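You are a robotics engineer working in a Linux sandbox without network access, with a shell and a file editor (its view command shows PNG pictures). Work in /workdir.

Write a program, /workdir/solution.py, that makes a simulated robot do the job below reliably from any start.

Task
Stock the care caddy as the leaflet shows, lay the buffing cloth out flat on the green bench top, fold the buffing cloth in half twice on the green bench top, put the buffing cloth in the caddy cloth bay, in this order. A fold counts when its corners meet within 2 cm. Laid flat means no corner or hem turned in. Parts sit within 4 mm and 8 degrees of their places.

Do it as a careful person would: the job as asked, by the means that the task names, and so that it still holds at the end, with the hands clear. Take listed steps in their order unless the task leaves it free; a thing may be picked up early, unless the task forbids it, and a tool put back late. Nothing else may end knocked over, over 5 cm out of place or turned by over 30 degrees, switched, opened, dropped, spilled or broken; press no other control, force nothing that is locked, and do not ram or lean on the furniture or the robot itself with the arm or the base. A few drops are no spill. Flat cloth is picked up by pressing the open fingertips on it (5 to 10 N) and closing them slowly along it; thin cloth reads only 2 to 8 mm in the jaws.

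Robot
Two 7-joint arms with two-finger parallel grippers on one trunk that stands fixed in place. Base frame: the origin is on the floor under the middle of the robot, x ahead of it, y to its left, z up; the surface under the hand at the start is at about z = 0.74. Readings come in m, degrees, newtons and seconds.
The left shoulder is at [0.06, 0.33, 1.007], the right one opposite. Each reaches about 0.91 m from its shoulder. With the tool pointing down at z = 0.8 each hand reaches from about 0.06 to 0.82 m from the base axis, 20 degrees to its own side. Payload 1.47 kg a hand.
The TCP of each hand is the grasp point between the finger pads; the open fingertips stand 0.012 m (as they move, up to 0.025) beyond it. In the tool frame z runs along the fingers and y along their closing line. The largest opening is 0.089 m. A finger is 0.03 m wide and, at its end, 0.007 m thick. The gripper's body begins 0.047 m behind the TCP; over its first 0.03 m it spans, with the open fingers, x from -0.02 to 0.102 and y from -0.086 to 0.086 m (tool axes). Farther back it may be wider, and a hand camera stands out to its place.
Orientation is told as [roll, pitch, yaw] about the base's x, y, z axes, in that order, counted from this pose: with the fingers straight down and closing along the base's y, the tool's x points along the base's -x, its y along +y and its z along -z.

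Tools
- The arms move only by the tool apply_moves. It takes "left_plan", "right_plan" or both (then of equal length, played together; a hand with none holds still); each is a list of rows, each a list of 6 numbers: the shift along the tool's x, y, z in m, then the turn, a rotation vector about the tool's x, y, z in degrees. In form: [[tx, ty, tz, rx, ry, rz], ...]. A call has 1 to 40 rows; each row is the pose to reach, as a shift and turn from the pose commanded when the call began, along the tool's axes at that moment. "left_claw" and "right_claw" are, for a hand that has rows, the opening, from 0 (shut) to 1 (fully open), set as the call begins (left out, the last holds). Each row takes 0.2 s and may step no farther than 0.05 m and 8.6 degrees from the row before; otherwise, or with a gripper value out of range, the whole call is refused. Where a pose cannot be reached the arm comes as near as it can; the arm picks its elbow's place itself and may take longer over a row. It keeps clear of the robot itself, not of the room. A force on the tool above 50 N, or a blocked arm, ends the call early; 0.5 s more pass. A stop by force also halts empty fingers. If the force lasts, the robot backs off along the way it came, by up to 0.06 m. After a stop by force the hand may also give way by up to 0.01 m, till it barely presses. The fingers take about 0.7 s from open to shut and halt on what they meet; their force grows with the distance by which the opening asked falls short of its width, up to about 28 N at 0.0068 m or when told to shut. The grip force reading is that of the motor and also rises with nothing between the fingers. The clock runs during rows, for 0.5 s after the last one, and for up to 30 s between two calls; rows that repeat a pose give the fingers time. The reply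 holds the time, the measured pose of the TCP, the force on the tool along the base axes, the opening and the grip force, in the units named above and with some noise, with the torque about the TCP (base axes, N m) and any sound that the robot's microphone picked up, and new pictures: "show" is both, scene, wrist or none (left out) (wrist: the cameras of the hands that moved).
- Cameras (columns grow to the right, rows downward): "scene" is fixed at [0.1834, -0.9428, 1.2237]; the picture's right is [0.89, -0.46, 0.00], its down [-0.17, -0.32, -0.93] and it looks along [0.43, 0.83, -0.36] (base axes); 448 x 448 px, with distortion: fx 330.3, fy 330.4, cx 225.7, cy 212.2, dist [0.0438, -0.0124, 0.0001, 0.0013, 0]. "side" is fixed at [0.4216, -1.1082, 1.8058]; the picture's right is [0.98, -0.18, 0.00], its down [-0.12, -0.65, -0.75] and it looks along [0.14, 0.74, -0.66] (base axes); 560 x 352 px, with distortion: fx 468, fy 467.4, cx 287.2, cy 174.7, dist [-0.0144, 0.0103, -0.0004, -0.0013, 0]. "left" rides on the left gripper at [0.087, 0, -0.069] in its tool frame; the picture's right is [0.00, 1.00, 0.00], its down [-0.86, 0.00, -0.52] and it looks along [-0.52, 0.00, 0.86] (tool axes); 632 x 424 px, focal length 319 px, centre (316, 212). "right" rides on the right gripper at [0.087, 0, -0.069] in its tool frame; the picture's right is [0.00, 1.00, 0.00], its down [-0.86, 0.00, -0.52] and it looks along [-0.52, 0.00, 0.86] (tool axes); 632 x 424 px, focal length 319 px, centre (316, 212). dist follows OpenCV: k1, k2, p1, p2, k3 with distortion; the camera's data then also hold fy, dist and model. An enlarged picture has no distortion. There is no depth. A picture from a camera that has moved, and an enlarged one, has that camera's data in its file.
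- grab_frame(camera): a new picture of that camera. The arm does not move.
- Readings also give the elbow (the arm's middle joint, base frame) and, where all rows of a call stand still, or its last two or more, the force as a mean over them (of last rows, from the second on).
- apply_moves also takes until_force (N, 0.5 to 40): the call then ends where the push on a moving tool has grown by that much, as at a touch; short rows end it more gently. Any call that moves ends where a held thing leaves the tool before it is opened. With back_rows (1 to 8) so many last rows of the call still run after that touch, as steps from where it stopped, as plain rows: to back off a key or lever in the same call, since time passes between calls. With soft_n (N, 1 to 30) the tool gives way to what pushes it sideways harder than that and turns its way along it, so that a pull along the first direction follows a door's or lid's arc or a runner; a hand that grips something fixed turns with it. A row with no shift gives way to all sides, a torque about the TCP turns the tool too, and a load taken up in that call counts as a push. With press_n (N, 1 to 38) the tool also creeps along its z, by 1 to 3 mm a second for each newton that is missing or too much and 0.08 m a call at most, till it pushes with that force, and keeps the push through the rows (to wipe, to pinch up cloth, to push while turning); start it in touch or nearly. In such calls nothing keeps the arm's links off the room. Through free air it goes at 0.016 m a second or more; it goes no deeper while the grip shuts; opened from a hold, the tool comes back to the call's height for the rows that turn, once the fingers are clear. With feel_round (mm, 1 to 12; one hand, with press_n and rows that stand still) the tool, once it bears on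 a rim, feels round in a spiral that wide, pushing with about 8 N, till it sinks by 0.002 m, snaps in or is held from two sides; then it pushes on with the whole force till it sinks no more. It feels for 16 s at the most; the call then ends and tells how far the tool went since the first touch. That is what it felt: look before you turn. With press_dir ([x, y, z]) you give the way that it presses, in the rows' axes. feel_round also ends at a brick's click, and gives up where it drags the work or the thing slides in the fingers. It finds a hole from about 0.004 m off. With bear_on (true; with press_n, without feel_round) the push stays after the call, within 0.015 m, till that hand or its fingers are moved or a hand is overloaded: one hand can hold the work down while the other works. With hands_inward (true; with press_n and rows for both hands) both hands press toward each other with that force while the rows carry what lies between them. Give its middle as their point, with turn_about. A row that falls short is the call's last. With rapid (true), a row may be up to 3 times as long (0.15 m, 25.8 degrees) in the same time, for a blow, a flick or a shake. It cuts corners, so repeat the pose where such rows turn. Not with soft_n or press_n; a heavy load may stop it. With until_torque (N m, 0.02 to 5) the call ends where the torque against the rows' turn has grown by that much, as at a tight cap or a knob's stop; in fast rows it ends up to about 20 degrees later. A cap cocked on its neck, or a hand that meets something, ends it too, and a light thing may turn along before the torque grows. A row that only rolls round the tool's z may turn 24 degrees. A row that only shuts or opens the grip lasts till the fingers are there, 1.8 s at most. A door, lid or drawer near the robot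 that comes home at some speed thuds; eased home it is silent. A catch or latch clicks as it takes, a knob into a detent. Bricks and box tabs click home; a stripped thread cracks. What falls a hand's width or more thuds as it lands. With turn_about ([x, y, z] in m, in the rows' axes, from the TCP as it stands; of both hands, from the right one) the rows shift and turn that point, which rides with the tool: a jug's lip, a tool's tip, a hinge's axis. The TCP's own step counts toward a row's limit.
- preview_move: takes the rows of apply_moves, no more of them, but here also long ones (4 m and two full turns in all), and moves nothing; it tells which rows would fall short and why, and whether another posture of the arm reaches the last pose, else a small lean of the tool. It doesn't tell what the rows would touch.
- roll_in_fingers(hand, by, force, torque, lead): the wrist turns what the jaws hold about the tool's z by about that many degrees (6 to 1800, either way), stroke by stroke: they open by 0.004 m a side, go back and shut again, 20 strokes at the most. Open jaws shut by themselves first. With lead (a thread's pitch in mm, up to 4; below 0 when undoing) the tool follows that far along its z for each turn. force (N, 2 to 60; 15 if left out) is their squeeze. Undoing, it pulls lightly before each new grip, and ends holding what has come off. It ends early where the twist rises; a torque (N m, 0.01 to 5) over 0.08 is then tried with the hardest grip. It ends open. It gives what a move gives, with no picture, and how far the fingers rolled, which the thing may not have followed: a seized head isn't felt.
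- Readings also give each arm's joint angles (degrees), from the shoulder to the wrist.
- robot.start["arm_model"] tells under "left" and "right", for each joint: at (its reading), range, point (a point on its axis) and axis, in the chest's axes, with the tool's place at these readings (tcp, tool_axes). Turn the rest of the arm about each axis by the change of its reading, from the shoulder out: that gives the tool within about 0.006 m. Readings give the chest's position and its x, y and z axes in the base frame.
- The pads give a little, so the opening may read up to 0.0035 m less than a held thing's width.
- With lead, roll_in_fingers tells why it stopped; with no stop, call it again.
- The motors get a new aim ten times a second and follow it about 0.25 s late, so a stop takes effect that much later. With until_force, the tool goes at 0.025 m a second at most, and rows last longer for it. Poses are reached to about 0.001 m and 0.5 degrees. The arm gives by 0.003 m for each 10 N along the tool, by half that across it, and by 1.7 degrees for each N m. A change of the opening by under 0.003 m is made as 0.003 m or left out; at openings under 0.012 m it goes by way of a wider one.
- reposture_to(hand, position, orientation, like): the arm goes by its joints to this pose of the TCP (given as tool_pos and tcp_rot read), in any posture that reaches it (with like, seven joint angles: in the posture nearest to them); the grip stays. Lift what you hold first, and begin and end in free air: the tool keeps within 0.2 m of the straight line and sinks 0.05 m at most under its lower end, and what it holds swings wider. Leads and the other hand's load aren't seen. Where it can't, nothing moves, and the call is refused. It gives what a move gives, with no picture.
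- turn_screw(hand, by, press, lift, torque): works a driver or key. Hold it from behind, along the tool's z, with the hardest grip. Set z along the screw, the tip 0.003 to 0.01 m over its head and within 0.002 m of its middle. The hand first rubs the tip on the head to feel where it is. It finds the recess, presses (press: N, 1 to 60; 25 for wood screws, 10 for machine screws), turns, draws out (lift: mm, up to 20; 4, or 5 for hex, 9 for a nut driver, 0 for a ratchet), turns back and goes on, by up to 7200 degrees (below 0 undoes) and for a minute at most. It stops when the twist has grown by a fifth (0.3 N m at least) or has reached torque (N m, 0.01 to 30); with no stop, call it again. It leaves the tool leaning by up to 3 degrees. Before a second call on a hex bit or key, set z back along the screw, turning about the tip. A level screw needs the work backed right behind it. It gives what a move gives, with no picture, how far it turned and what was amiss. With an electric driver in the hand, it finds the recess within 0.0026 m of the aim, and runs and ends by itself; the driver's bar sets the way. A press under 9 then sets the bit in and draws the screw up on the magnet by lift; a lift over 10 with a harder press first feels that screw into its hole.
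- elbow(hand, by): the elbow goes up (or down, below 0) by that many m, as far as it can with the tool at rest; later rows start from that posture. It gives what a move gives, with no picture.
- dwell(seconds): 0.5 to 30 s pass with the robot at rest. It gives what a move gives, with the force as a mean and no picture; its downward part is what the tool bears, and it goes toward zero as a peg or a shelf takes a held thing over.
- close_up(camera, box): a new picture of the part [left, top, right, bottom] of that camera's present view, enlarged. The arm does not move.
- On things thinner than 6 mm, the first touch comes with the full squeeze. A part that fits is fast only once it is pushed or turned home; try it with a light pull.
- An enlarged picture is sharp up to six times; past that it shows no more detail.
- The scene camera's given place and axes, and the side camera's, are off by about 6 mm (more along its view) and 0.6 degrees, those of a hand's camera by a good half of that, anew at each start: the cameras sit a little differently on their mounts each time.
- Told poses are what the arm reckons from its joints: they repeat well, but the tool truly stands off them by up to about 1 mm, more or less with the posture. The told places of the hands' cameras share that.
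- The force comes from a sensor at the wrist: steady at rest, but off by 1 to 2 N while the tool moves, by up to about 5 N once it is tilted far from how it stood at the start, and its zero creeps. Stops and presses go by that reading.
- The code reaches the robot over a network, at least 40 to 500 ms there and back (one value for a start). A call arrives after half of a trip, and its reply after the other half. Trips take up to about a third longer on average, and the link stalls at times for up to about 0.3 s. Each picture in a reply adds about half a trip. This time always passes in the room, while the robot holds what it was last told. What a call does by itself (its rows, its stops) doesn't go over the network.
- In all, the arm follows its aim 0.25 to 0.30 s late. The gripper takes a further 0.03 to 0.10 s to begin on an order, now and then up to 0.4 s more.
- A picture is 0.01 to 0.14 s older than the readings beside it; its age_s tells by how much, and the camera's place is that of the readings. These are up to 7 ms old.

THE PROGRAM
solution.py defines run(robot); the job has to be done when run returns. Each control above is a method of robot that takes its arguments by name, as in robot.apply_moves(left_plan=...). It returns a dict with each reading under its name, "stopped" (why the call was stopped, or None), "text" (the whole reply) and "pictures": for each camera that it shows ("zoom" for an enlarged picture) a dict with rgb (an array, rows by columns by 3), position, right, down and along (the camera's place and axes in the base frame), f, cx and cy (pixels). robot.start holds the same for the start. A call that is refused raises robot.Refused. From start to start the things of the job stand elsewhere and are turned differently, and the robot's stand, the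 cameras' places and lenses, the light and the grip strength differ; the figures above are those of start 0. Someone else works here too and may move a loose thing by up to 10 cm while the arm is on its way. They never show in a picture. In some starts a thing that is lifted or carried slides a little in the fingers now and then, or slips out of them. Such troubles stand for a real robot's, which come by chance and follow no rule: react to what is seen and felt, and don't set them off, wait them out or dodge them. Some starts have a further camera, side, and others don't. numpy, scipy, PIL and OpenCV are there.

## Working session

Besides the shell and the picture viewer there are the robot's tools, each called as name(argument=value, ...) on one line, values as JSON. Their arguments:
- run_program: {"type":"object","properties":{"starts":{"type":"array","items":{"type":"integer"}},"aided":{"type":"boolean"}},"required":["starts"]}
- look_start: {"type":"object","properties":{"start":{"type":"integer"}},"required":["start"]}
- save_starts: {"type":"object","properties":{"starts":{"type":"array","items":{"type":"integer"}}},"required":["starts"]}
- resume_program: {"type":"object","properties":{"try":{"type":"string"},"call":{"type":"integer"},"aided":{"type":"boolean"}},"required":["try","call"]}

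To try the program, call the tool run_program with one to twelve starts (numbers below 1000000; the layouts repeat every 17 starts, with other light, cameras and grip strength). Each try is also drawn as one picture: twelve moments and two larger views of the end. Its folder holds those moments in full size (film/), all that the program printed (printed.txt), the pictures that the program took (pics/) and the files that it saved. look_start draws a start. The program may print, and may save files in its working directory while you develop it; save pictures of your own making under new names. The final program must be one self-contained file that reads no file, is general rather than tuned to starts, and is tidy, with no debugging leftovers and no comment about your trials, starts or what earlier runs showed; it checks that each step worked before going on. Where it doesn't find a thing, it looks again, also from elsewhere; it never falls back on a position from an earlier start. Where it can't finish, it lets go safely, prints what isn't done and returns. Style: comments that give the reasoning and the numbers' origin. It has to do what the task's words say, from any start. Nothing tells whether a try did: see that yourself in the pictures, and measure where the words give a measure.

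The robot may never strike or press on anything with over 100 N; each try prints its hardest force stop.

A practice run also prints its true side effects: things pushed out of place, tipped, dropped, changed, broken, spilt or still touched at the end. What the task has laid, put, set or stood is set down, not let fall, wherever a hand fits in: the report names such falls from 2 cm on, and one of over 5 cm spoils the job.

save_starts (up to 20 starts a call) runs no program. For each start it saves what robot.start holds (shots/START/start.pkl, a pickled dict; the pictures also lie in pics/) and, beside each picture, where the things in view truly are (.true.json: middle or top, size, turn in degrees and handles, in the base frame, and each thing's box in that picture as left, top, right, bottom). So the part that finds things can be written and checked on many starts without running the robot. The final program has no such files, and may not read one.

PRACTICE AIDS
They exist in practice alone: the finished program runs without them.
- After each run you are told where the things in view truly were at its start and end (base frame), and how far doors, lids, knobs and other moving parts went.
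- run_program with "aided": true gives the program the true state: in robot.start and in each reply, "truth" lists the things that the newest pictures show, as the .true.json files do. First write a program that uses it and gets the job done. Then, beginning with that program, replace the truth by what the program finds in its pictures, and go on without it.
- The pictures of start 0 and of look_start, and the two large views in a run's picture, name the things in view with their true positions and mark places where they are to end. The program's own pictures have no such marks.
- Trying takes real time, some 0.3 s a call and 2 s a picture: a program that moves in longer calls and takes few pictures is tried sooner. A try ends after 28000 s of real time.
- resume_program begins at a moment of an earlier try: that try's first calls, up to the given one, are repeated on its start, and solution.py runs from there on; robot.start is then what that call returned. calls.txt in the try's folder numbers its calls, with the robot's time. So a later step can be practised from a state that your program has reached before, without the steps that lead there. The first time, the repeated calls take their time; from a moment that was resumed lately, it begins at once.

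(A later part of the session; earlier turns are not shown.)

```bash
cd /workdir; cat dev/g_cloth.py
```

```text
# ---------------------------------------------------------------------------
# Handling the cloth
# ---------------------------------------------------------------------------
def fingertips(point, rot):
    """The hand's pose with its nearly shut fingertips at that point."""
    return point - tip_length(0.01) * rot[:, 2] + 0.014 * abs(rot[2, 0]) * UP, rot


class Cloth:
    """Lays the cloth flat, folds it and puts it away, with a look at it between any two moves.

    Every move ends with the cloth trailing behind the hands. What trails comes to lie straight,
    and the part in the jaws never has to turn over, which would leave a hem turned in."""

    BITE = 0.045        # the fingers are set down this far apart: a shorter span will not buckle
    PRESS = 7.0         # N, of the 5 to 10 that the task gives
    LAYER = 0.0026      # what the jaws read on a pleat, for each layer in it
    HAND = hand_points(BITE, 0.02)

    def __init__(self, bench):
        self.bench, self.rig = bench, bench.rig
        # The cloth's place is between the caddy and the wall, so far back
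        # that it stays on the bench if it slips from the fingers.
        caddy = bench.caddy
        self.right = max(caddy.point((s * Caddy.HALF[0], Caddy.HALF[1]), 0)[1] for s in (1, -1))
        self.front = bench.front if bench.front is not None else caddy.pose[0] - 0.25
        self.near = max(self.front + 0.04, 0.32)
        self.middle = np.array([self.near + SIDE / 2, self.right + 0.025 + SIDE / 2, BENCH])
        self.spot = self.middle + (0.06, 0.05, 0)      # where to look for it first
        self.holding = []       # the hands that have it
        self.spent = []         # pairs of points by which it was last laid, or could not be taken
        self.folds = None       # how often it has been folded since it lay flat; None if it is in disorder
        self.spine = None       # the way that its second fold faces

    # -- seeing -------------------------------------------------------------------
    def viewpoint(self, spot):
        """A pose of the right hand whose camera has the spot half a metre below it and
        12 degrees above its axis, which is the middle of what the fingers leave free."""
        options = itertools.product((0, 0.08, 0.16, 0.24), (20, 30, 40, 10), (0.52, 0.45), (180, 205))
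        for aside, lean, height, yaw in sorted(options, key=lambda o: np.hypot(o[0], 0.008 * (o[1] - 20)) - o[2]):
            rot = attitude(yaw, lean, yaw + 180)
            eye = at(spot, BENCH + height) + height * np.tan(np.radians(lean - 19)) * heading(yaw) - (0, aside, 0)
            pose = eye - rot @ CAMERA_AT, rot
            if self.rig.fits("right", [pose]):
                return pose
        raise Failed("the right hand cannot get its camera over the cloth")

    def outline(self, view, z):
        pos, rot = self.rig.pose("left")
        hand = [pos + box_points(box, 0.05) @ rot.T for box in hand_boxes(self.rig.opening("left"))]
        mask = view.without(hand, base=self.bench.mask(view))
        pixels = Outline.paint(view, mask, view.without([self.bench.caddy.corners()], base=np.ones_like(mask)) == 0)
        return None if pixels is None else Outline(view, pixels, mask, z)

    def look(self):
        """The cloth's outline, from above and enlarged."""
        bench, rig = self.bench, self.rig
        bench.park("left")
        z = BENCH + (0.002, 0.004, 0.008)[self.folds or 0]      # the height of its edges
        for spot in (self.spot, self.middle, self.middle + (0.1, 0.15, 0), self.middle + (0, -0.25, 0)):
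            for last in (False, False, True):
                bench.travel("right", self.viewpoint(spot), grip=FULL_OPENING, hold=1)
                view = hand_view(rig, "right")
                outline = self.outline(view, z)
                if outline is None:
                    break
                if outline.whole or last or np.linalg.norm((outline.middle - spot)[:2]) < 0.02:
                    self.spot = outline.middle
                    rows, columns = np.nonzero(outline.pixels)
                    box = np.clip([columns.min() - 14, rows.min() - 14, columns.max() + 14, rows.max() + 14],
                                  0, view.rgb.shape[1::-1] * 2)
                    view = hand_view(rig, "right", rig.call("close_up", camera="right", box=box.tolist()))
                    return self.outline(view, z) or outline
                spot = outline.middle
        raise Failed("the cloth is not to be seen")

    @staticmethod
    def neat(outline, folds):
        """Whether this is the outline of the cloth lying flat (0), or in half once or twice. A hem
        turned in makes a side short. Corners 0.02 m apart make a side of the fold 0.01 m long."""
        corners, stray = outline.quadrangle()
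        sides = np.linalg.norm(corners - np.roll(corners, 1, 0), axis=1)
        sizes = SIDE * np.array([(1, 1, 1, 1), (1, 0.5, 1, 0.5), (0.5, 0.5, 0.5, 0.5)][folds])
        off = min(np.abs(sides - np.roll(sizes, shift)).max() for shift in (0, 1))
        skew = abs(np.linalg.norm(corners[0] - corners[2]) - np.linalg.norm(corners[1] - corners[3]))
        return outline.whole and stray < 0.011 and off < 0.01 and skew < 0.02

    # -- planning the hands' moves ----------------------------------------------------
    def reach(self, hand, point, yaw, partner=None):
        """The pose with the fingertips at the point, leant as little as its reach and the room allow. Low down
        both fingertips have to be level, so it leans only about the closing line. With the other hand close
        by at the heading `partner`, the wrist leans away from it. None if out of reach."""
        rig, outward = self.rig, at(point - self.rig.chain[hand].shoulder, 0)
        toward = bearing(outward) + 180 * (np.linalg.norm(outward) < 0.45) if partner is None else partner
        if point[2] < BENCH + 0.04:
            toward = yaw + 180 * (abs(wrap(toward - yaw)) > 90)
        for lean in (0, 10, 20, 30, 40)[partner is not None:]:
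            pose = fingertips(point, attitude(yaw, lean, toward))
            q = rig.chain[hand].posture(*pose, rig.SWIVELS[hand][0])
            if q is not None and rig.slack({hand: q}, [hand]) > 0.04 and q[3] > np.radians(36) and self.clear(pose):
                return pose
        return None

    def routes(self, hand, points, closing, turned=0.0, partner=None):
        """Paths on which a hand comes down on the first point, to pinch along the heading `closing`,
        and then goes through the other points, turned by so many degrees. Its camera may face either way."""
        routes = []
        for yaw in sorted((closing + 90, closing - 90), key=lambda y: abs(wrap(y - 205))):
            poses = []
            for i, point in enumerate([at(points[0], HOVER - 0.04)] + points):
                if not poses or poses[-1] is not None:
                    by = turned * np.clip((i - 1) / 2, 0, 1)
                    poses.append(self.reach(hand, point, yaw + by, None if partner is None else partner + by))
            if poses[-1] is not None and points[0][0] > self.front + 0.01:
                routes.append(poses)
        return sorted(routes, key=lambda poses: round(poses[1][1][2, 2], 1))       # the more upright first

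    def clear(self, pose):
        points = pose[0] + self.HAND @ pose[1].T
        return (self.bench.clearance(self.HAND, [(pose[0] + 0.004 * UP, pose[1])]) > 0.002
                and all(block.distance(points).min() > 0.015 for block in self.rig.obstacles))

    def plan(self, routes):
        """Of each hand's routes, the first that go together, and the joint angles to begin them with."""
        for order in sorted(itertools.product(*(range(len(r)) for r in routes.values())), key=sum):
            paths = {hand: routes[hand][i] for hand, i in zip(routes, order)}
            joints = self.rig.rehearse(paths)
            if joints is not None:
                return paths, joints
        return None

    # -- making them ------------------------------------------------------------------
    def press_on(self, paths, joints, bite=BITE, press=PRESS):
        """Set the open fingertips on the cloth, at the paths' second poses."""
        bench, rig = self.bench, self.rig
        hands = [hand for hand in HANDS[::-1] if hand in paths]

        def bring(order):
            for hand in order:
                bench.travel(hand, paths[hand][0], grip=bite)
                rig.swing_elbow(hand, joints[hand])

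        try:
            bring(hands)
        except Failed:      # the hand that came first is in the other's way
            bench.park("right")
            bring(hands[::-1])
        for height, options in ((0.02, {"step": 0.03}), (0.003, {"step": 0.005, "until_force": 4})):
            rig.play({hand: [(paths[hand][1][0] + height * UP, paths[hand][1][1])] for hand in hands}, **options)
        self.holding = hands
        rig.grip(hands, bite, rows=4, press_n=press)

    def shut(self, layers=1, press=PRESS):
        """Pinch up the cloth. False, with the cloth smoothed down again, if a hand has fewer layers
        than that, or only the bare hem, which would slip out."""
        self.rig.grip(self.holding, 0.0, rows=5, press_n=press)
        self.debug("shut", self.holding)
        if self.held(layers):
            return True
        self.let_go(press_n=3)
        return False

    def held(self, layers=1):
        return all(self.rig.opening(hand) > (layers - 0.3) * self.LAYER for hand in self.holding)

    def carry(self, paths, step=0.02):
        """Move the hands that hold the cloth. Where it slips from one, they go on all the same:
        every path ends with the cloth on the bench, well back from the edge."""
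        for _ in range(3):
            if not self.rig.prepare(paths):
                raise Failed("the arms have no clear way with the cloth")
            stopped = self.rig.play(paths, step=step)["stopped"]
            self.debug("carried", list(paths))
            if not stopped:
                return
            if self.held():
                break
            paths = {hand: path[-2:] for hand, path in paths.items()}
        raise Failed("an arm was stopped with the cloth")

    def let_go(self, shifts=None, opening=BITE, **options):
        """Open the hands, shifting each by its vector meanwhile, and lift them off."""
        rig, hands = self.rig, self.holding
        self.debug("laid", hands)
        poses = {hand: rig.pose(hand) for hand in hands}
        if options:
            rig.grip(hands, 0.0, rows=3, **options)
            poses = {hand: rig.pose(hand) for hand in hands}
        rig.play({hand: [(pos + (shifts[hand] if shifts else 0), rot)] for hand, (pos, rot) in poses.items()},
                 step=0.008, grip=opening, hold=1, anyway=True, **options)
        self.holding = []
        self.debug("open", hands)
        rig.play({hand: [(rig.pose(hand)[0] + 0.05 * UP, rig.pose(hand)[1])] for hand in hands},
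                 step=0.02, anyway=True)

    def set_down(self):
        """After a move that broke off: lower what the hands still hold, and let it go."""
        rig = self.rig
        for hand in self.holding:
            pos, rot = rig.pose(hand)
            floor = max(self.bench.caddy.height(pos), BENCH) + 0.04
            path = {hand: [fingertips(at((max(pos[0], self.near + 0.03), pos[1]), floor), rot)]}
            if path[hand][0][0][2] < pos[2] and rig.prepare(path):
                rig.play(path, step=0.02)
        if self.holding:
            self.let_go()

    def fingertip(self, hand):
        pos, rot = self.rig.pose(hand)
        return pos + tip_length(0.01) * rot[:, 2]

    # -- laying it out flat -----------------------------------------------------------
    def pairs(self, outline):
        """Pairs of tips, one for the left hand and one for the right, the most promising first. Best are two
        own corners a side apart. Else two far apart do: hung between them, the cloth opens and shows more corners."""
        rated, openness = [], min(outline.area / SIDE ** 2, 0.95)
        for a, b in itertools.permutations(outline.tips(), 2):
            way, length = unit(b.point - a.point), np.linalg.norm(b.point - a.point)
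            if way[1] > 0.15 or length < 0.16:
                continue
            angles = np.degrees(np.arccos(np.clip([a.inward @ way, -b.inward @ way], -1, 1)))
            angles *= np.sign(cross2(way, np.array([a.inward, b.inward]))) * np.sign(cross2(way, outline.centre - a.point))
            hem = np.exp(-(max(abs(length - SIDE + 0.012) - 0.015, 0) / 0.03) ** 2 - (((angles - 45) / 40) ** 2).sum())
            rating = (0.1 + a.merit) * (0.1 + b.merit) * (hem + 0.2 * (1 - openness) * min(length / SIDE, 1) ** 3)
            rated.append((rating * 0.25 ** self.tries(a, b) * (1 - 0.3 * way[1]), a, b))
        return [(a, b) for _, a, b in sorted(rated, key=lambda r: -r[0])]

    def tries(self, a, b):
        return sum(max(np.linalg.norm(a.point - p), np.linalg.norm(b.point - q)) < 0.06 for p, q in self.spent)

    def lay_points(self, pinches, outward, body):
        """Where the fingertips go that pinch at these points. Side by side they lift the cloth, whose `body` is at that
        point, till it hangs free, and trail it forward or back into its place, the same way up as it was. Each comes down
        against its way `outward`, so that what dangles from the jaws trails too, and then wipes out along it."""
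        left, right = pinches
        way = -np.sign(cross2(right - left, body - left)) or 1.0
        end = np.array([self.middle[0] + way * (SIDE / 2 - 0.04), self.right + 0.06, BENCH + self.variant("over", 0.04)])
        start = at((max(end[0] - way * (SIDE - 0.03), self.near), end[1]), BENCH + SIDE)
        # Pleats take up cloth from between the hands, so these draw together by as much.
        taken = 0.008 * np.abs(outward @ unit(left - right)).sum()
        span = np.array([0, np.linalg.norm(right - left) - taken, 0])
        shift, turned = start + span / 2 - (left + right) / 2, turn(UP, np.radians(90 - bearing(left - right)))
        points = {}
        for hand, point, out, side in zip(HANDS, pinches, outward @ turned.T, (1, 0)):
            down = at(end + side * span - self.variant("back", 0.025) * out * (1, 0.3, 0), BENCH + 0.005)
            points[hand] = [point, at(point + 0.25 * shift + (0.5 - side) * taken * unit(left - right), BENCH + 0.12),
                            start + side * span, end + side * span, down, down + self.variant("wipe", 0.05) * out * (1, 0.5, 0)]
        return points

    def lay_out(self, outline):
        """Take the cloth in both hands, draw it taut and lay it down. False if no pair of tips is in reach."""
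        for a, b in self.pairs(outline)[:12]:
            line = bearing(b.point - a.point)
            for turns in self.variant("turns", ((90, 90), (45, 45), (0, 90), (0, 0))):
                closings = [line + np.copysign(by, wrap(bearing(t.inward) - line, 180)) for t, by in zip((a, b), turns)]
                pinches = [outline.bite(t.point, c, self.BITE) for t, c in zip((a, b), closings)]
                if any(point is None for point in pinches):
                    continue
                outward = np.array([heading(c + 180 * (heading(c) @ t.inward > 0)) for t, c in zip((a, b), closings)])
                points = self.lay_points([at(point, BENCH) for point in pinches], outward, outline.centre)
                close = np.linalg.norm(pinches[1] - pinches[0]) < 0.215      # upright, the wrists need that much
                plan = self.plan({hand: self.routes(hand, points[hand], closing, wrap(-90 - line),
                                                    partner if close and by == 90 else None)
                                  for hand, closing, by, partner in zip(HANDS, closings, turns, (line, line + 180))})
                if plan is not None:
                    self.debug("chose", [], a.point, b.point, (a.merit, b.merit), np.array(turns) / 1e3)
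                    self.press_on(*plan)
                    if self.shut():
                        self.stretch_and_lay(plan[0])
                    else:
                        self.spent.append((a.point, b.point))
                    return True
        return False

    def stretch_and_lay(self, paths):
        """Lift the cloth; the left hand draws it taut, as far as the wall lets it; then both lay it down."""
        rig, (pos, rot) = self.rig, paths["left"][3]

        def widened(by):
            return {"left": [(p + (0, by, 0), r) for p, r in paths["left"][3:]], "right": paths["right"][3:]}

        self.carry({hand: path[2:4] for hand, path in paths.items()}, step=0.03)
        most = min(1.3 * SIDE - (pos[1] - paths["right"][3][0][1]), 0.2)
        most = next((by for by in np.arange(most, 0, -0.02) if rig.rehearse(widened(by))), 0.0)
        if most and self.held() and rig.prepare({"left": widened(most)["left"][:1]}):
            rig.go("left", pos + (0, most, 0), rot, step=0.005, until_force=2.0)
        self.debug("stretched", HANDS)
        # Eased by 4 mm, the hem lands straight but not under strain.
        paths = widened(max(rig.pose("left")[0][1] - pos[1] - 0.004, 0))
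        self.carry({hand: path[:-2] for hand, path in paths.items()}, step=0.03)
        self.debug("over", HANDS)
        self.carry({hand: path[-2:-1] for hand, path in paths.items()}, step=0.012)
        self.spot, self.spent = self.middle, [[self.fingertip(hand) for hand in HANDS]]
        # Pressing on it as they open and go out, the fingers iron out their pleats.
        self.let_go({hand: at(path[-1][0] - path[-2][0], 0) for hand, path in paths.items()}, press_n=3)

    def trail(self, outline, points, press=PRESS):
        """With one hand, lift the cloth near one of these points and trail it across its place."""
        self.bench.park("right")
        ends = [self.middle + (-0.03, side * 0.13, 0) for side in (-1, 1)]
        for place, closing in itertools.product(points, (90, 0, 45, 135)):
            point = outline.bite(place, closing, self.BITE)
            for hand, (start, end) in zip(HANDS, (ends, ends[::-1])) if point is not None else ():
                point[2] = self.bench.caddy.height(point)
                stages = [point, at(point, BENCH + 0.2), at(start, BENCH + 0.33), at(end, BENCH + 0.008)]
                plan = self.plan({hand: self.routes(hand, stages, closing, wrap(90 - closing, 180))})
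                if plan is not None:
                    self.debug("trail", [], point)
                    self.press_on(*plan, press=press)
                    if self.shut(press=press):
                        self.carry({hand: plan[0][hand][2:]}, step=0.03)
                        self.let_go()
                        self.spot, self.spent = self.middle, []
                    return
        raise Failed("no hand can get at the cloth")

    # -- folding ----------------------------------------------------------------------
    @staticmethod
    def hang_points(point, aside, target, way):
        """Where the fingertips go that have pinched a fold at the point: up, till both halves hang free, and
        along `way` till these lie round the target. The hand is `aside` of the fold's middle, and has 0.02 m in its jaws."""
        end = target + aside + way * (SIDE / 4 - 0.02)
        start = end - way * (SIDE / 2 + 0.01)
        return [point, at(point, BENCH + 0.12), at(start, max(target[2] + SIDE / 2 + 0.008, BENCH + SIDE / 2 + 0.01)),
                end - 0.04 * way + 0.028 * UP, end + 0.01 * UP]

    def lay_fold(self, paths, way, target):
        self.carry({hand: path[2:] for hand, path in paths.items()})
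        self.spot = target
        # Going on a little as they open, the fingers tip the fold over forward.
        self.let_go({hand: 0.012 * way for hand in paths}, opening=0.032)

    def first_fold(self, outline):
        """Both hands pinch up the cloth's middle line at its ends, so that the hems fall together."""
        target = np.array([self.near + 0.1, self.middle[1], BENCH])
        corners = outline.quadrangle()[0]
        middles = (corners + np.roll(corners, 1, 0)) / 2
        lines = sorted((sorted(middles[i::2], key=lambda p: -p[1]) for i in (0, 1)), key=lambda l: l[1][1] - l[0][1])
        for (left, right), way in itertools.product(lines, (heading(180), heading(0))):
            along = unit(left - right)
            half = np.linalg.norm(left - right) / 2 - 0.016
            plan = self.plan({hand: self.routes(hand, self.hang_points(at((left + right) / 2 + side * half * along, BENCH),
                                                                       side * (half - 0.002) * heading(90), target, way),
                                                bearing(along) + 90, wrap(90 - bearing(along)))
                              for hand, side in zip(HANDS, (1, -1))})
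            if plan is not None:
                self.press_on(*plan)
                if self.shut():
                    self.folds = 1
                    self.lay_fold(plan[0], way, target)
                return
        raise Failed("the hands cannot get at the cloth's middle line")

    def second_fold(self, outline):
        """Doubled, it is stiff enough for one hand, which pinches up both layers in the middle."""
        self.bench.park("right")
        target = np.array([self.near + 0.1, self.right + 0.15, BENCH])
        corners = outline.quadrangle()[0]
        along = unit(max((corners[i + 1] - corners[i] + corners[i - 2] - corners[i - 1] for i in (0, 1)), key=np.linalg.norm))
        for way, hand in itertools.product((heading(90), heading(-90)), HANDS):
            along *= np.sign(along @ way) or 1
            # The half that comes to lie on top has 6 mm farther to go round the fold.
            point = at(corners.mean(0) - 0.003 * along, BENCH)
            plan = self.plan({hand: self.routes(hand, self.hang_points(point, 0, target, way),
                                                bearing(along), wrap(bearing(way) - bearing(along)))})
            if plan is not None:
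                self.press_on(*plan, bite=0.05)
                if self.shut(layers=2):
                    self.folds, self.spine = 2, way
                    self.lay_fold(plan[0], way, target)
                return
        raise Failed("no hand can get at the folded cloth's middle")

    def put_away(self, outline):
        """Take the folded cloth by its last fold, which holds all four layers together, and trail it into the bay.
        A pinch from above would get the top layer only, so one finger stands beside it and scoops it up."""
        bench, rig, bite = self.bench, self.rig, 0.04
        bench.park("right")
        corners = outline.quadrangle()[0]
        middles = (corners + np.roll(corners, 1, 0)) / 2
        i = np.argmax(middles @ self.spine)
        out = unit(np.cross(corners[i] - corners[i - 1], UP))
        point = at(middles[i] + (0.006 - bite / 2) * out, BENCH)
        target = bench.caddy.point(Caddy.BAY, Caddy.BAY_FLOOR)
        ways = np.degrees(bench.caddy.pose[2]) + np.arange(0, 360, 90)
        for way, hand in itertools.product(sorted(ways, key=lambda w: abs(wrap(w - bearing(out)))), HANDS[::-1]):
            points = self.hang_points(point, 0, target, heading(way))
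            points[1:2] = [at(point - 0.06 * out, BENCH + 0.13), at(points[2], Caddy.TOP + SIDE / 2 + 0.015)]
            plan = self.plan({hand: self.routes(hand, points, bearing(out), wrap(way - bearing(out)))})
            if plan is not None:
                self.press_on(*plan, bite=bite, press=5)
                # The hand follows the outer finger, so that the inner one stays put and drags no layer along.
                for opening in (0.028, 0.016, 0.0):
                    pos, rot = rig.pose(hand)
                    rig.go(hand, pos - 0.006 * out, rot, grip=opening, hold=1, press_n=5)
                if self.shut(layers=2, press=5):
                    self.spine = heading(way)
                    self.lay_fold(plan[0], self.spine, target)
                return
        raise Failed("no hand can take the folded cloth to the bay")

    def in_bay(self, outline):
        caddy = self.bench.caddy
        local = (np.c_[outline.points, np.zeros(len(outline.points))] - caddy.point(Caddy.BAY, 0)) @ turn(UP, caddy.pose[2])
        return np.abs(local).max() < Caddy.BAY_HALF + 0.002

    # -- the whole of it ----------------------------------------------------------------
    def stow(self):
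        """Each look decides the next move. A fold that came out untidy is opened and laid flat again."""
        lays = 0
        for _ in range(self.variant("rounds", 40)):
            try:
                outline = self.look()
                spoilt = self.folds is not None and not self.neat(outline, self.folds)
                if self.folds is None or spoilt:
                    self.folds = 0 if self.neat(outline, 0) else None
                self.debug("sides", [], outline)
                if self.folds == 2 and self.in_bay(outline):
                    return
                if self.folds is not None:
                    lays = 0
                    (self.first_fold, self.second_fold, self.put_away)[self.folds](outline)
                elif spoilt or lays == 8:
                    # A light pinch takes the top layer alone, and the rest falls open.
                    lays = 0
                    self.trail(outline, [outline.centre], press=3)
                else:
                    lays += 1
                    if not self.lay_out(outline):
                        tips = sorted(outline.tips(), key=lambda t: -np.linalg.norm(t.point - outline.centre) - 0.05 * t.merit)
                        self.trail(outline, [tip.point for tip in tips] + [outline.centre])
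            except Failed as trouble:
                print(f"With the cloth: {trouble}.")
                self.set_down()
        raise Failed("the cloth is not folded and in its bay")
```

```bash
cd /workdir; cat dev/b_view.py; cat dev/d_bench.py
```

```text
# ---------------------------------------------------------------------------
# Pictures
# ---------------------------------------------------------------------------
# Each camera has its own cast and brightness, so pictures are scaled till the
# green top has this colour. The paints are ranges of hue (degrees), saturation
# and brightness after that, measured on the things and widened for shadows.
GREEN_TOP = np.array([0.6, 1.0, 0.8], np.float32)
PAINTS = {
    "green": ((128, 172), (0.16, 0.72), (0.20, 1.9)),
    "wood": ((18, 42), (0.38, 0.70), (0.45, 2.3)),
    "orange": ((16, 39), (0.60, 1.00), (0.55, 9.0)),
    "yellow": ((38, 62), (0.55, 1.00), (0.45, 9.0)),
    "red": ((-15, 19), (0.62, 1.00), (0.30, 9.0)),
    "blue": ((198, 230), (0.40, 1.00), (0.35, 9.0)),
    "emerald": ((66, 156), (0.63, 1.00), (0.30, 2.2)),     # glossy: over wood it turns olive
    "grey": ((172, 260), (0.04, 0.40), (0.25, 2.1)),
    "paper": ((-30, 330), (0.00, 0.20), (1.05, 9.0)),
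    "white": ((-30, 330), (0.00, 0.26), (0.60, 9.0)),
    "black": ((-30, 330), (0.00, 1.00), (0.00, 1.25)),
}


class View:
    """A picture with its camera. `mount` is how the hand camera truly sits
    against its told place: a shift (m) and a turn (radians) in its own axes.
    `light` is the green top's colour in this camera, if already known."""

    def __init__(self, picture, mount=np.zeros(6), light=None, spare_light=None):
        self.rgb = np.ascontiguousarray(picture["rgb"])
        self.f, self.middle = picture["f"], np.array([picture["cx"], picture["cy"]])
        axes = np.column_stack([picture["right"], picture["down"], picture["along"]])
        self.told = np.array(picture["position"]), Rotation.from_matrix(axes).as_matrix()
        self.seat(mount)
        smooth = cv2.GaussianBlur(self.rgb.astype(np.float32), (0, 0), 0.8)    # against the grain
        if light is None:
            hue, saturation, value = cv2.split(cv2.cvtColor(smooth, cv2.COLOR_RGB2HSV))
            green = (hue > 115) & (hue < 180) & (saturation > 0.25) & (value > 40)
            light = np.median(smooth[green], 0) if green.mean() > 0.05 else spare_light
        self.light = light
        self.smooth = smooth / 115 if light is None else smooth / light * GREEN_TOP
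        self.hue, self.saturation, self.value = cv2.split(cv2.cvtColor(self.smooth, cv2.COLOR_RGB2HSV))
        self.hue[self.hue > 330] -= 360
        self.log = np.log(self.smooth + 0.2)               # in this, edges in shadow count as much
        self.free = np.ones(self.hue.shape, np.float32)    # 0 where the hand hides the room
        self.painted = {}

    def paint(self, name):
        """1 where the picture has that colour, else 0."""
        if name not in self.painted:
            mask = self.free > 0
            for channel, (low, high) in zip((self.hue, self.saturation, self.value), PAINTS[name]):
                mask &= (channel >= low) & (channel <= high)
            if name == "black":                # a glossy cap's top mirrors the lamp as grey
                mask &= (self.value < 0.75) | (self.saturation < 0.25)
            if name in ("black", "white"):     # as against the green top in shadow, or worn pale
                mask &= (self.hue < 128) | (self.hue > 172) | (self.saturation < 0.2) | (self.value < 0.2)
            self.painted[name] = mask.astype(np.float32)
        return self.painted[name]

    def edges(self):
        """How sharply the colour changes at each pixel; all strong edges count alike."""
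        slopes = np.dstack([cv2.Sobel(self.log, cv2.CV_32F, dx, 1 - dx, scale=0.125) for dx in (0, 1)])
        return np.minimum(np.linalg.norm(slopes, axis=2), 0.08)

    def without(self, bodies, margin=3, base=None):
        """A copy of `free` (or base) with these convex point sets blotted out."""
        mask = (self.free if base is None else base).copy()
        for points in bodies:
            points = points[(points - self.pos) @ self.axes[:, 2] > 0.005]
            if len(points) > 2:
                hull = cv2.convexHull(np.clip(self.project(points), -5000, 5000).round().astype(np.int32))
                cv2.fillConvexPoly(mask, hull, 0)
                if margin:
                    cv2.polylines(mask, [hull], True, 0, 2 * margin)
        return mask

    def seat(self, mount):
        pos, axes = self.told
        self.pos = pos + axes @ mount[:3]
        self.axes = axes @ Rotation.from_rotvec(mount[3:]).as_matrix()

    def project(self, points):
        local = (np.asarray(points) - self.pos) @ self.axes
        return self.f * local[..., :2] / np.maximum(local[..., 2:], 1e-3) + self.middle - 0.5

    def onto(self, pixels, z):
        """Where the rays through these pixels meet the level z."""
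        flat = (np.asarray(pixels, float) + 0.5 - self.middle) / self.f
        rays = np.concatenate([flat, np.ones(flat.shape[:-1] + (1,))], -1) @ self.axes.T
        return self.pos + rays * (z - self.pos[2]) / rays[..., 2:]

    def inside(self, pixels, border=0):
        height, width = self.rgb.shape[:2]
        return ((pixels[..., 0] >= border) & (pixels[..., 0] <= width - 1 - border)
                & (pixels[..., 1] >= border) & (pixels[..., 1] <= height - 1 - border))

    @staticmethod
    def sample(image, pixels):
        """The image's values at these pixels (any shape), 0 outside."""
        flat = np.asarray(pixels, np.float32).reshape(-1, 2)
        padded = np.vstack([flat, np.zeros((1000 - len(flat) % 1000, 2), np.float32)]).reshape(-1, 1000, 2)
        values = cv2.remap(image, np.clip(padded, -9, 9000), None, cv2.INTER_LINEAR)
        return values.reshape((-1,) + image.shape[2:])[:len(flat)].reshape(
            pixels.shape[:-1] + image.shape[2:])


def hand_view(rig, hand, reply=None):
    """A new picture of that hand's camera (or the reply's), with the fingers blotted out."""
    reply = reply or rig.call("grab_frame", camera=hand)
    if "zoom" in reply["pictures"]:         # an enlarged picture is exposed on its own
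        view = View(reply["pictures"]["zoom"], rig.mount[hand], spare_light=rig.light.get(hand))
    else:
        view = View(reply["pictures"][hand], rig.mount[hand], rig.light.get(hand))
        rig.light[hand] = view.light
    pos, rot = rig.pose(hand)
    fingers = [pos + box_points(box, 0.02) @ rot.T for box in hand_boxes(rig.opening(hand))[:10]]
    # Until the camera's mount is measured, the fingers may stand 12 px off.
    view.free = view.without(fingers, margin=4 if rig.mount[hand].any() else 14)
    return view


def climb(score, start, steps, rounds=3):
    """Local search for the best score; `score` takes many rows of parameters at once."""
    offsets = np.indices([3] * len(start)).reshape(len(start), -1).T - 1
    offsets = offsets[np.argsort(np.abs(offsets).sum(1))]      # staying put wins a tie
    best, steps = np.array(start, float), np.array(steps, float)
    while rounds:
        values = score(best + offsets * steps)
        best = best + offsets[np.argmax(values)] * steps
        if np.argmax(values) == 0:
            steps, rounds = steps / 2, rounds - 1
    return best, float(values.max())


def placed(poses, local):
    """Local points put at many level poses (rows of x, y, yaw in radians)."""
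    poses = np.asarray(poses, np.float32)
    local = np.asarray(local, np.float32)
    cos, sin = np.cos(poses[..., 2:]), np.sin(poses[..., 2:])
    x = poses[..., :1] + cos * local[:, 0] - sin * local[:, 1]
    y = poses[..., 1:2] + sin * local[:, 0] + cos * local[:, 1]
    return np.stack([x, y, np.broadcast_to(local[:, 2], x.shape)], -1)


def share(view, image, points, least=0.25):
    """For each row of points, the mean of `image` over those in sight; too
    few in sight count as that many, which lowers the result."""
    pixels = view.project(points)
    seen = view.sample(view.free, pixels)
    return (view.sample(image, pixels) * seen).sum(-1) / np.maximum(seen.sum(-1), least * seen.shape[-1])


def level_grid(low, high, cell, z):
    """Points of a level grid; the first index runs along x, the second along y."""
    cell = np.broadcast_to(cell, 2)
    x, y = np.meshgrid(*(np.arange(low[i], high[i], cell[i]) for i in (0, 1)), indexing="ij")
    return np.stack([x, y, np.full_like(x, z)], -1)


def edge_pixels(view, points):
    """Pixels and unit normals of edges, each given as a point and a second one along it."""
    pixels = view.project(points[:, 0])
    along = view.project(points[:, 1]) - pixels
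    normals = np.stack([along[:, 1], -along[:, 0]], 1)
    return pixels, normals / np.maximum(np.linalg.norm(normals, axis=1, keepdims=True), 1e-9)


def find_edges(view, image, points, outward, reach, signed=True):
    """Look for a step in `image` across a model's outline. `points` lie on the
    outline, `outward` points off it. Gives, for each point, the step's pixel,
    the outline's normal in the picture and the step's strength (0: none).
    A signed step has to rise outward; else any change of colour counts."""
    pixels, normals = edge_pixels(view, points)
    off = view.project(points[:, 0] + 0.001 * outward) - pixels
    normals *= np.where((normals * off).sum(1) < 0, -1, 1)[:, None]
    offsets = np.arange(-reach - 1, reach + 1.01, 0.5)
    lines = pixels[:, None] + offsets[:, None] * normals[:, None]
    profile = view.sample(image, lines)
    slope = profile[:, 2:] - profile[:, :-2]
    slope = slope if signed else np.linalg.norm(slope, axis=-1)
    # Of two like steps the nearer is preferred.
    best = np.argmax((slope * (1 - 0.4 * (offsets[1:-1] / (reach + 1)) ** 2))[:, 1:-1], axis=1) + 1
    index = np.arange(len(best))
    before, peak, after = (slope[index, best + k] for k in (-1, 0, 1))
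    shift = np.clip(0.25 * (after - before) / np.maximum(2 * peak - before - after, 1e-6), -0.5, 0.5)
    seen = view.inside(lines[:, 0], 1) & view.inside(lines[:, -1], 1) & (peak >= before) & (peak >= after)
    found = pixels + (offsets[best + 1] + shift)[:, None] * normals
    return found, normals, np.where(seen, np.maximum(peak, 0), 0)


def circle_outline(centre, radius, count):
    """Points on a level circle (each with a second one a little along it), and their outward directions."""
    angles = np.arange(count) * 2 * np.pi / count
    out = np.stack([np.cos(angles), np.sin(angles), np.zeros(count)], 1)
    points = np.asarray(centre) + radius * out
    return np.stack([points, points + 0.001 * np.cross(UP, out)], 1), out


def line_outline(start, end, outward, count):
    start, end = np.asarray(start, float), np.asarray(end, float)
    points = start + np.linspace(0.1, 0.9, count)[:, None] * (end - start)
    return np.stack([points, points + 0.001 * unit(end - start)], 1), np.tile(outward, (count, 1))


def joined(parts):
    return np.concatenate([p[0] for p in parts]), np.concatenate([p[1] for p in parts])


# ---------------------------------------------------------------------------
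# What is known of the room, and getting about in it
# ---------------------------------------------------------------------------
HOVER = 0.90        # TCP height at which the fingertips clear the tallest bottle by 0.02 m


class Bench:
    """Looks round, keeps track of the things, and takes the hands from place to place."""

    def __init__(self, robot):
        self.rig = Rig(robot)
        self.steps = leaflet_steps()
        self.parts = sum(self.steps, [])
        self.caddy = self.leaflet = self.front = self.heap = None
        self.views = [hand_view(self.rig, hand, robot.start) for hand in HANDS]
        self.map_room()

    # -- the room ---------------------------------------------------------------
    def map_room(self):
        """The bench's edges, the leaflet and the caddy, from the pictures so far."""
        front, left = green_edges(self.views)
        self.front = self.front if front is None else front
        if left is not None:
            self.rig.wall_y = left - 0.012      # the edge is good to that much
        self.leaflet = Leaflet.find(self.views)
        self.rig.obstacles = [] if self.leaflet is None else Leaflet.blocks(self.leaflet)
        self.caddy = self.caddy or Caddy.find(self.views)

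    def look_round(self):
        """Get the arms ready, find the caddy and measure the cameras' mounts on it."""
        rig = self.rig
        # The hands start with joint 7 near its end, where the elbows would swing out.
        rig.play({"left": [(rig.pose("left")[0], attitude(150))],
                  "right": [(rig.pose("right")[0], attitude(-120))]})
        for hand in HANDS:
            rig.swing_elbow(hand)
        if rig.wall_y is None:
            self.views.append(self.look_from("left", [(rig.pose("left")[0], attitude(90))]))
            self.map_room()
        self.park("left")
        for spot in ((0.55, -0.15), (0.55, 0.1), (0.5, -0.4)):
            if self.caddy is None:
                self.views.append(self.overview("right", spot, 0.42))
                self.map_room()
        if self.caddy is None:
            raise Failed("the caddy is not to be seen")
        self.calibrate()
        self.views.append(self.overview("right", self.caddy.point((-0.10, 0.06), BENCH), 0.42))
        self.map_room()
        for part in self.parts:
            best = 0.0
            for view in self.views[::-1]:
                pose, value = part.find(view, self.mask(view, part), self.floor()) if best < 0.6 else (None, 0)
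                if pose is not None and value > best:
                    part.pose, best = pose, value

    def calibrate(self):
        """Pockets leave 1 mm of play and the camera's place is told to 3.5 mm only.
        Seen from three sides, the caddy's edges give both its pose and that error."""
        centre = self.caddy.point((0, -0.08), HOVER + 0.01)
        azimuth = bearing(centre - self.rig.chain["right"].shoulder)
        views = [self.look_from("right", [self.leant("right", centre - back * heading(yaw), attitude(yaw))
                                          for back in (0.0, 0.03, -0.03, 0.06)])
                 for yaw in azimuth + np.array([290, 180, 70])]
        self.caddy = Caddy.find(views, self.caddy.pose[:2])
        if self.caddy is None:
            raise Failed("the caddy is not to be seen")
        self.caddy.fit(views)
        self.rig.mount["right"] = self.caddy.fit(views, mount=np.zeros(6))
        self.views[HANDS.index("right")].seat(self.rig.mount["right"])
        self.views += views

    # -- getting about ----------------------------------------------------------
    def leant(self, hand, pos, rot):
        """The pose, with the fingers leant outward (or, close by, inward) as
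        far as the arm's reach needs; or None."""
        outward = at(pos - self.rig.chain[hand].shoulder, 0)
        for lean in np.radians([0, 10, 20, 30]) * np.sign(np.linalg.norm(outward) - 0.45):
            pose = pos, turn(np.cross(unit(outward), UP), lean) @ rot
            if self.rig.fits(hand, [pose]):
                return pose
        return None

    def travel(self, hand, pose, **options):
        """Go to a pose above the things on the bench; if the straight way is barred,
        by way of a point where the arm and the wrist are in the middle of their ranges."""
        rig, shoulder = self.rig, self.rig.chain[hand].shoulder
        pos, rot = rig.pose(hand)
        if pos[2] < HOVER - 0.05:
            path = {hand: [self.leant(hand, at(pos, HOVER), rot) or (at(pos, HOVER), rot)]}
            rig.prepare(path)
            rig.play(path, anyway=True)
        rig.swing_elbow(hand, tolerance=25 if hand == "right" else 60)
        start = rig.pose(hand)

        def via(end, height):
            azimuth = bearing(end[0] - shoulder)
            point = at(shoulder + 0.42 * heading(azimuth), max(end[0][2], height))
            point[1] = min(point[1], (rig.wall_y or 1) - 0.2)
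            return point, attitude(azimuth + 180)

        paths = [[pose]] + [[via(end, height) for end in ends] + [pose]
                            for height in (0.98, 1.12) for ends in ([pose], [start], [start, pose])]
        path = next((path for path in paths if rig.prepare({hand: path})), [pose])
        reply = rig.play({hand: path}, **options)
        if reply["stopped"] or np.linalg.norm(rig.pose(hand)[0] - pose[0]) > 0.01:
            raise Failed(f"the {hand} hand did not get to {np.round(pose[0], 3)}")

    def park(self, hand):
        """Out of the other hand's way and sight."""
        y = min(0.48, (self.rig.wall_y or 0.45) - 0.11) if hand == "left" else -0.3
        pos = np.array([0.38, y, 1.0])
        if np.linalg.norm(self.rig.pose(hand)[0] - pos) > 0.02:
            self.travel(hand, (pos, attitude(180)), grip=0.03)

    def look_from(self, hand, poses):
        """A picture from the first of these poses that the arm can take."""
        for pose in poses:
            if pose is not None and self.rig.fits(hand, [pose]):
                self.travel(hand, pose, hold=1)
                return hand_view(self.rig, hand)
        raise Failed(f"the {hand} hand cannot get its camera there")

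    def overview(self, hand, spot, height, yaws=(180, 150, 210, 120, 240), lean=18):
        """A picture from `height` above the bench, nearly straight down on the spot."""
        poses = []
        for back in (0.0, 0.05, 0.1, 0.15):
            for yaw in yaws:
                rot = attitude(yaw, lean, yaw + 180)
                eye = at(spot, BENCH + height) - (back, 0, 0)
                poses.append((eye - rot @ CAMERA_AT, rot))
        return self.look_from(hand, poses)

    # -- the things -------------------------------------------------------------
    def floor(self, near=None, radius=0.0):
        """Points 4 mm apart where a loose part can be: on the bench, on the caddy or in its bay."""
        points = level_grid(*REACHED, 0.004, BENCH).reshape(-1, 3)
        if near is not None:
            points = points[np.linalg.norm(points[:, :2] - near[:2], axis=1) < radius]
        # The bench goes on 0.02 m in front of its green top.
        keep = ((points[:, 0] > (self.front or 0) - 0.015) & (points[:, 1] < (self.rig.wall_y or 1))
                & (np.abs(points[:, 1] - self.caddy.pose[1] - 0.1) < 0.5))
        for block in self.rig.obstacles:
            keep &= block.distance(points) > 0.006
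        points[:, 2] = self.caddy.height(points)
        return points[keep]

    def mask(self, view, but=None):
        """The picture without the leaflet, and without the parts that stand in front of `but`."""
        def away(part):
            return np.inf if part is None or part.pose is None else np.linalg.norm((part.pose[0] - view.pos)[:2])

        bodies = [block.points() for block in self.rig.obstacles]
        if but is not None and but.shape.main == "grey" and self.front is not None:
            # The room's floor, seen past the bench's front, is grey too.
            bodies.append(level_grid((self.front - 0.62, -1), (self.front, 1), 0.04, BENCH).reshape(-1, 3))
        for part in self.parts:
            if away(part) < away(but):
                bodies += part.shape.bodies(*part.pose)
        return view.without(bodies, margin=2)

    def note_parts(self, view, parts, fallen=False):
        """Update these parts' poses from a picture; gives those that it shows."""
        shown = []
        for part in parts:
            mask, found = self.mask(view, part), (None, 0)
            if part.pose is not None:
                middle = part.block().centre
                found = part.find(view, mask, self.floor(middle, 0.012), not part.upright())
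            if found[0] is None:
                found = max((part.find(view, mask, self.floor(), f) for f in {False, fallen}), key=lambda r: r[1])
            if found[0] is not None:
                part.pose, part.sure = found
                shown.append(part)
        return shown

    def hunt(self, part, last=None):
        """Look for a part, standing or fallen, from one place after another."""
        last = last if part.pose is None else part.pose[0]
        part.pose = None
        spots = [self.caddy.point(xy, BENCH) for xy in ((-0.15, -0.08), (-0.1, 0.25), (0.05, -0.15))]
        for yaws in ((180, 150, 210), (100, 120, 80), (270, 250, 290)):
            for spot in ([] if last is None else [last + 0.09 * heading(yaws[0] + 180)]) + spots:
                try:
                    view = self.overview("right", spot, 0.34, yaws, lean=8)
                except Failed:
                    continue
                self.note_parts(view, [p for p in self.parts if p is not part and not p.seated])
                if self.note_parts(view, [part], fallen=True):
                    return
        raise Failed(f"the {part.name} is not to be seen")

    def clearance(self, points, poses, but=None):
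        """The least distance of these points, taken to each of the poses, from the
        other things. The caddy and the bench count 0.01 m more: nothing there tips over."""
        points = np.vstack([pos + points @ rot.T for pos, rot in poses])
        blocks = self.rig.obstacles + [p.block() for p in self.parts if p is not but and p.pose is not None]
        firm = min(self.caddy.distance(points).min(), points[:, 2].min() - BENCH)
        return min([block.distance(points).min() for block in blocks] + [firm + 0.01 * (firm > 0.001)])

    def free_spots(self, part):
        """A few places on the green top, near the part, that are well clear of everything else."""
        points = level_grid((self.front + 0.05, self.caddy.pose[1] - 0.2),
                            (self.caddy.pose[0] + 0.05, self.caddy.pose[1] + 0.35), 0.02, BENCH).reshape(-1, 3)
        blocks = self.rig.obstacles + [p.block() for p in self.parts if p is not part and p.pose is not None]
        room = np.min([block.distance(points) for block in blocks + [self.caddy]], 0)
        merit = np.minimum(room, 0.07) - 0.1 * np.linalg.norm(points - part.pose[0], axis=1)
        spots = []
        for point in points[np.argsort(-merit)]:
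            if len(spots) < 4 and all(np.linalg.norm(point - spot) > 0.05 for spot in spots):
                spots.append(point)
        return spots

    def recheck_caddy(self, view):
        """Fit the caddy's pose afresh to a close picture. False, with the caddy
        found anew, if it is not where it was."""
        filled, mask = [p.key for p in self.parts if p.seated], self.mask(view)
        fresh = Caddy(self.caddy.pose)
        fresh.fit([view], [mask], filled)
        if fresh.misfit > 0.6:
            fresh = Caddy.find([view], self.caddy.pose[:2]) or fresh
            fresh.fit([view], [mask], filled)
        moved = np.linalg.norm((fresh.pose - self.caddy.pose) * (1, 1, 0.1))
        self.misfit = fresh.misfit
        if fresh.misfit < 0.6:
            self.caddy = fresh
            for part in self.parts:
                part.pose = part.seat(fresh) if part.seated else part.pose
        return moved < 0.004 or fresh.misfit > 0.6

    def shows_seated(self, view, part):
        """Whether the part's edges above the rim are where they are when it stands in its pocket."""
        seat, mask = part.seat(self.caddy), self.mask(view, part)
        pose, agreed = part.refine(view, mask, seat, 0.004, part.depth + 0.001)
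        likeness = part.shape.likeness(view, pose[0][None], pose[1], mask, part.depth + 0.001)[0]
        print('     seat',part.key,(pose[0]-seat[0])*1e3,round(agreed,2),round(likeness,2))
        return agreed > 0.4 and likeness > 0.2 and np.linalg.norm(pose[0] - seat[0]) < 0.0025
```

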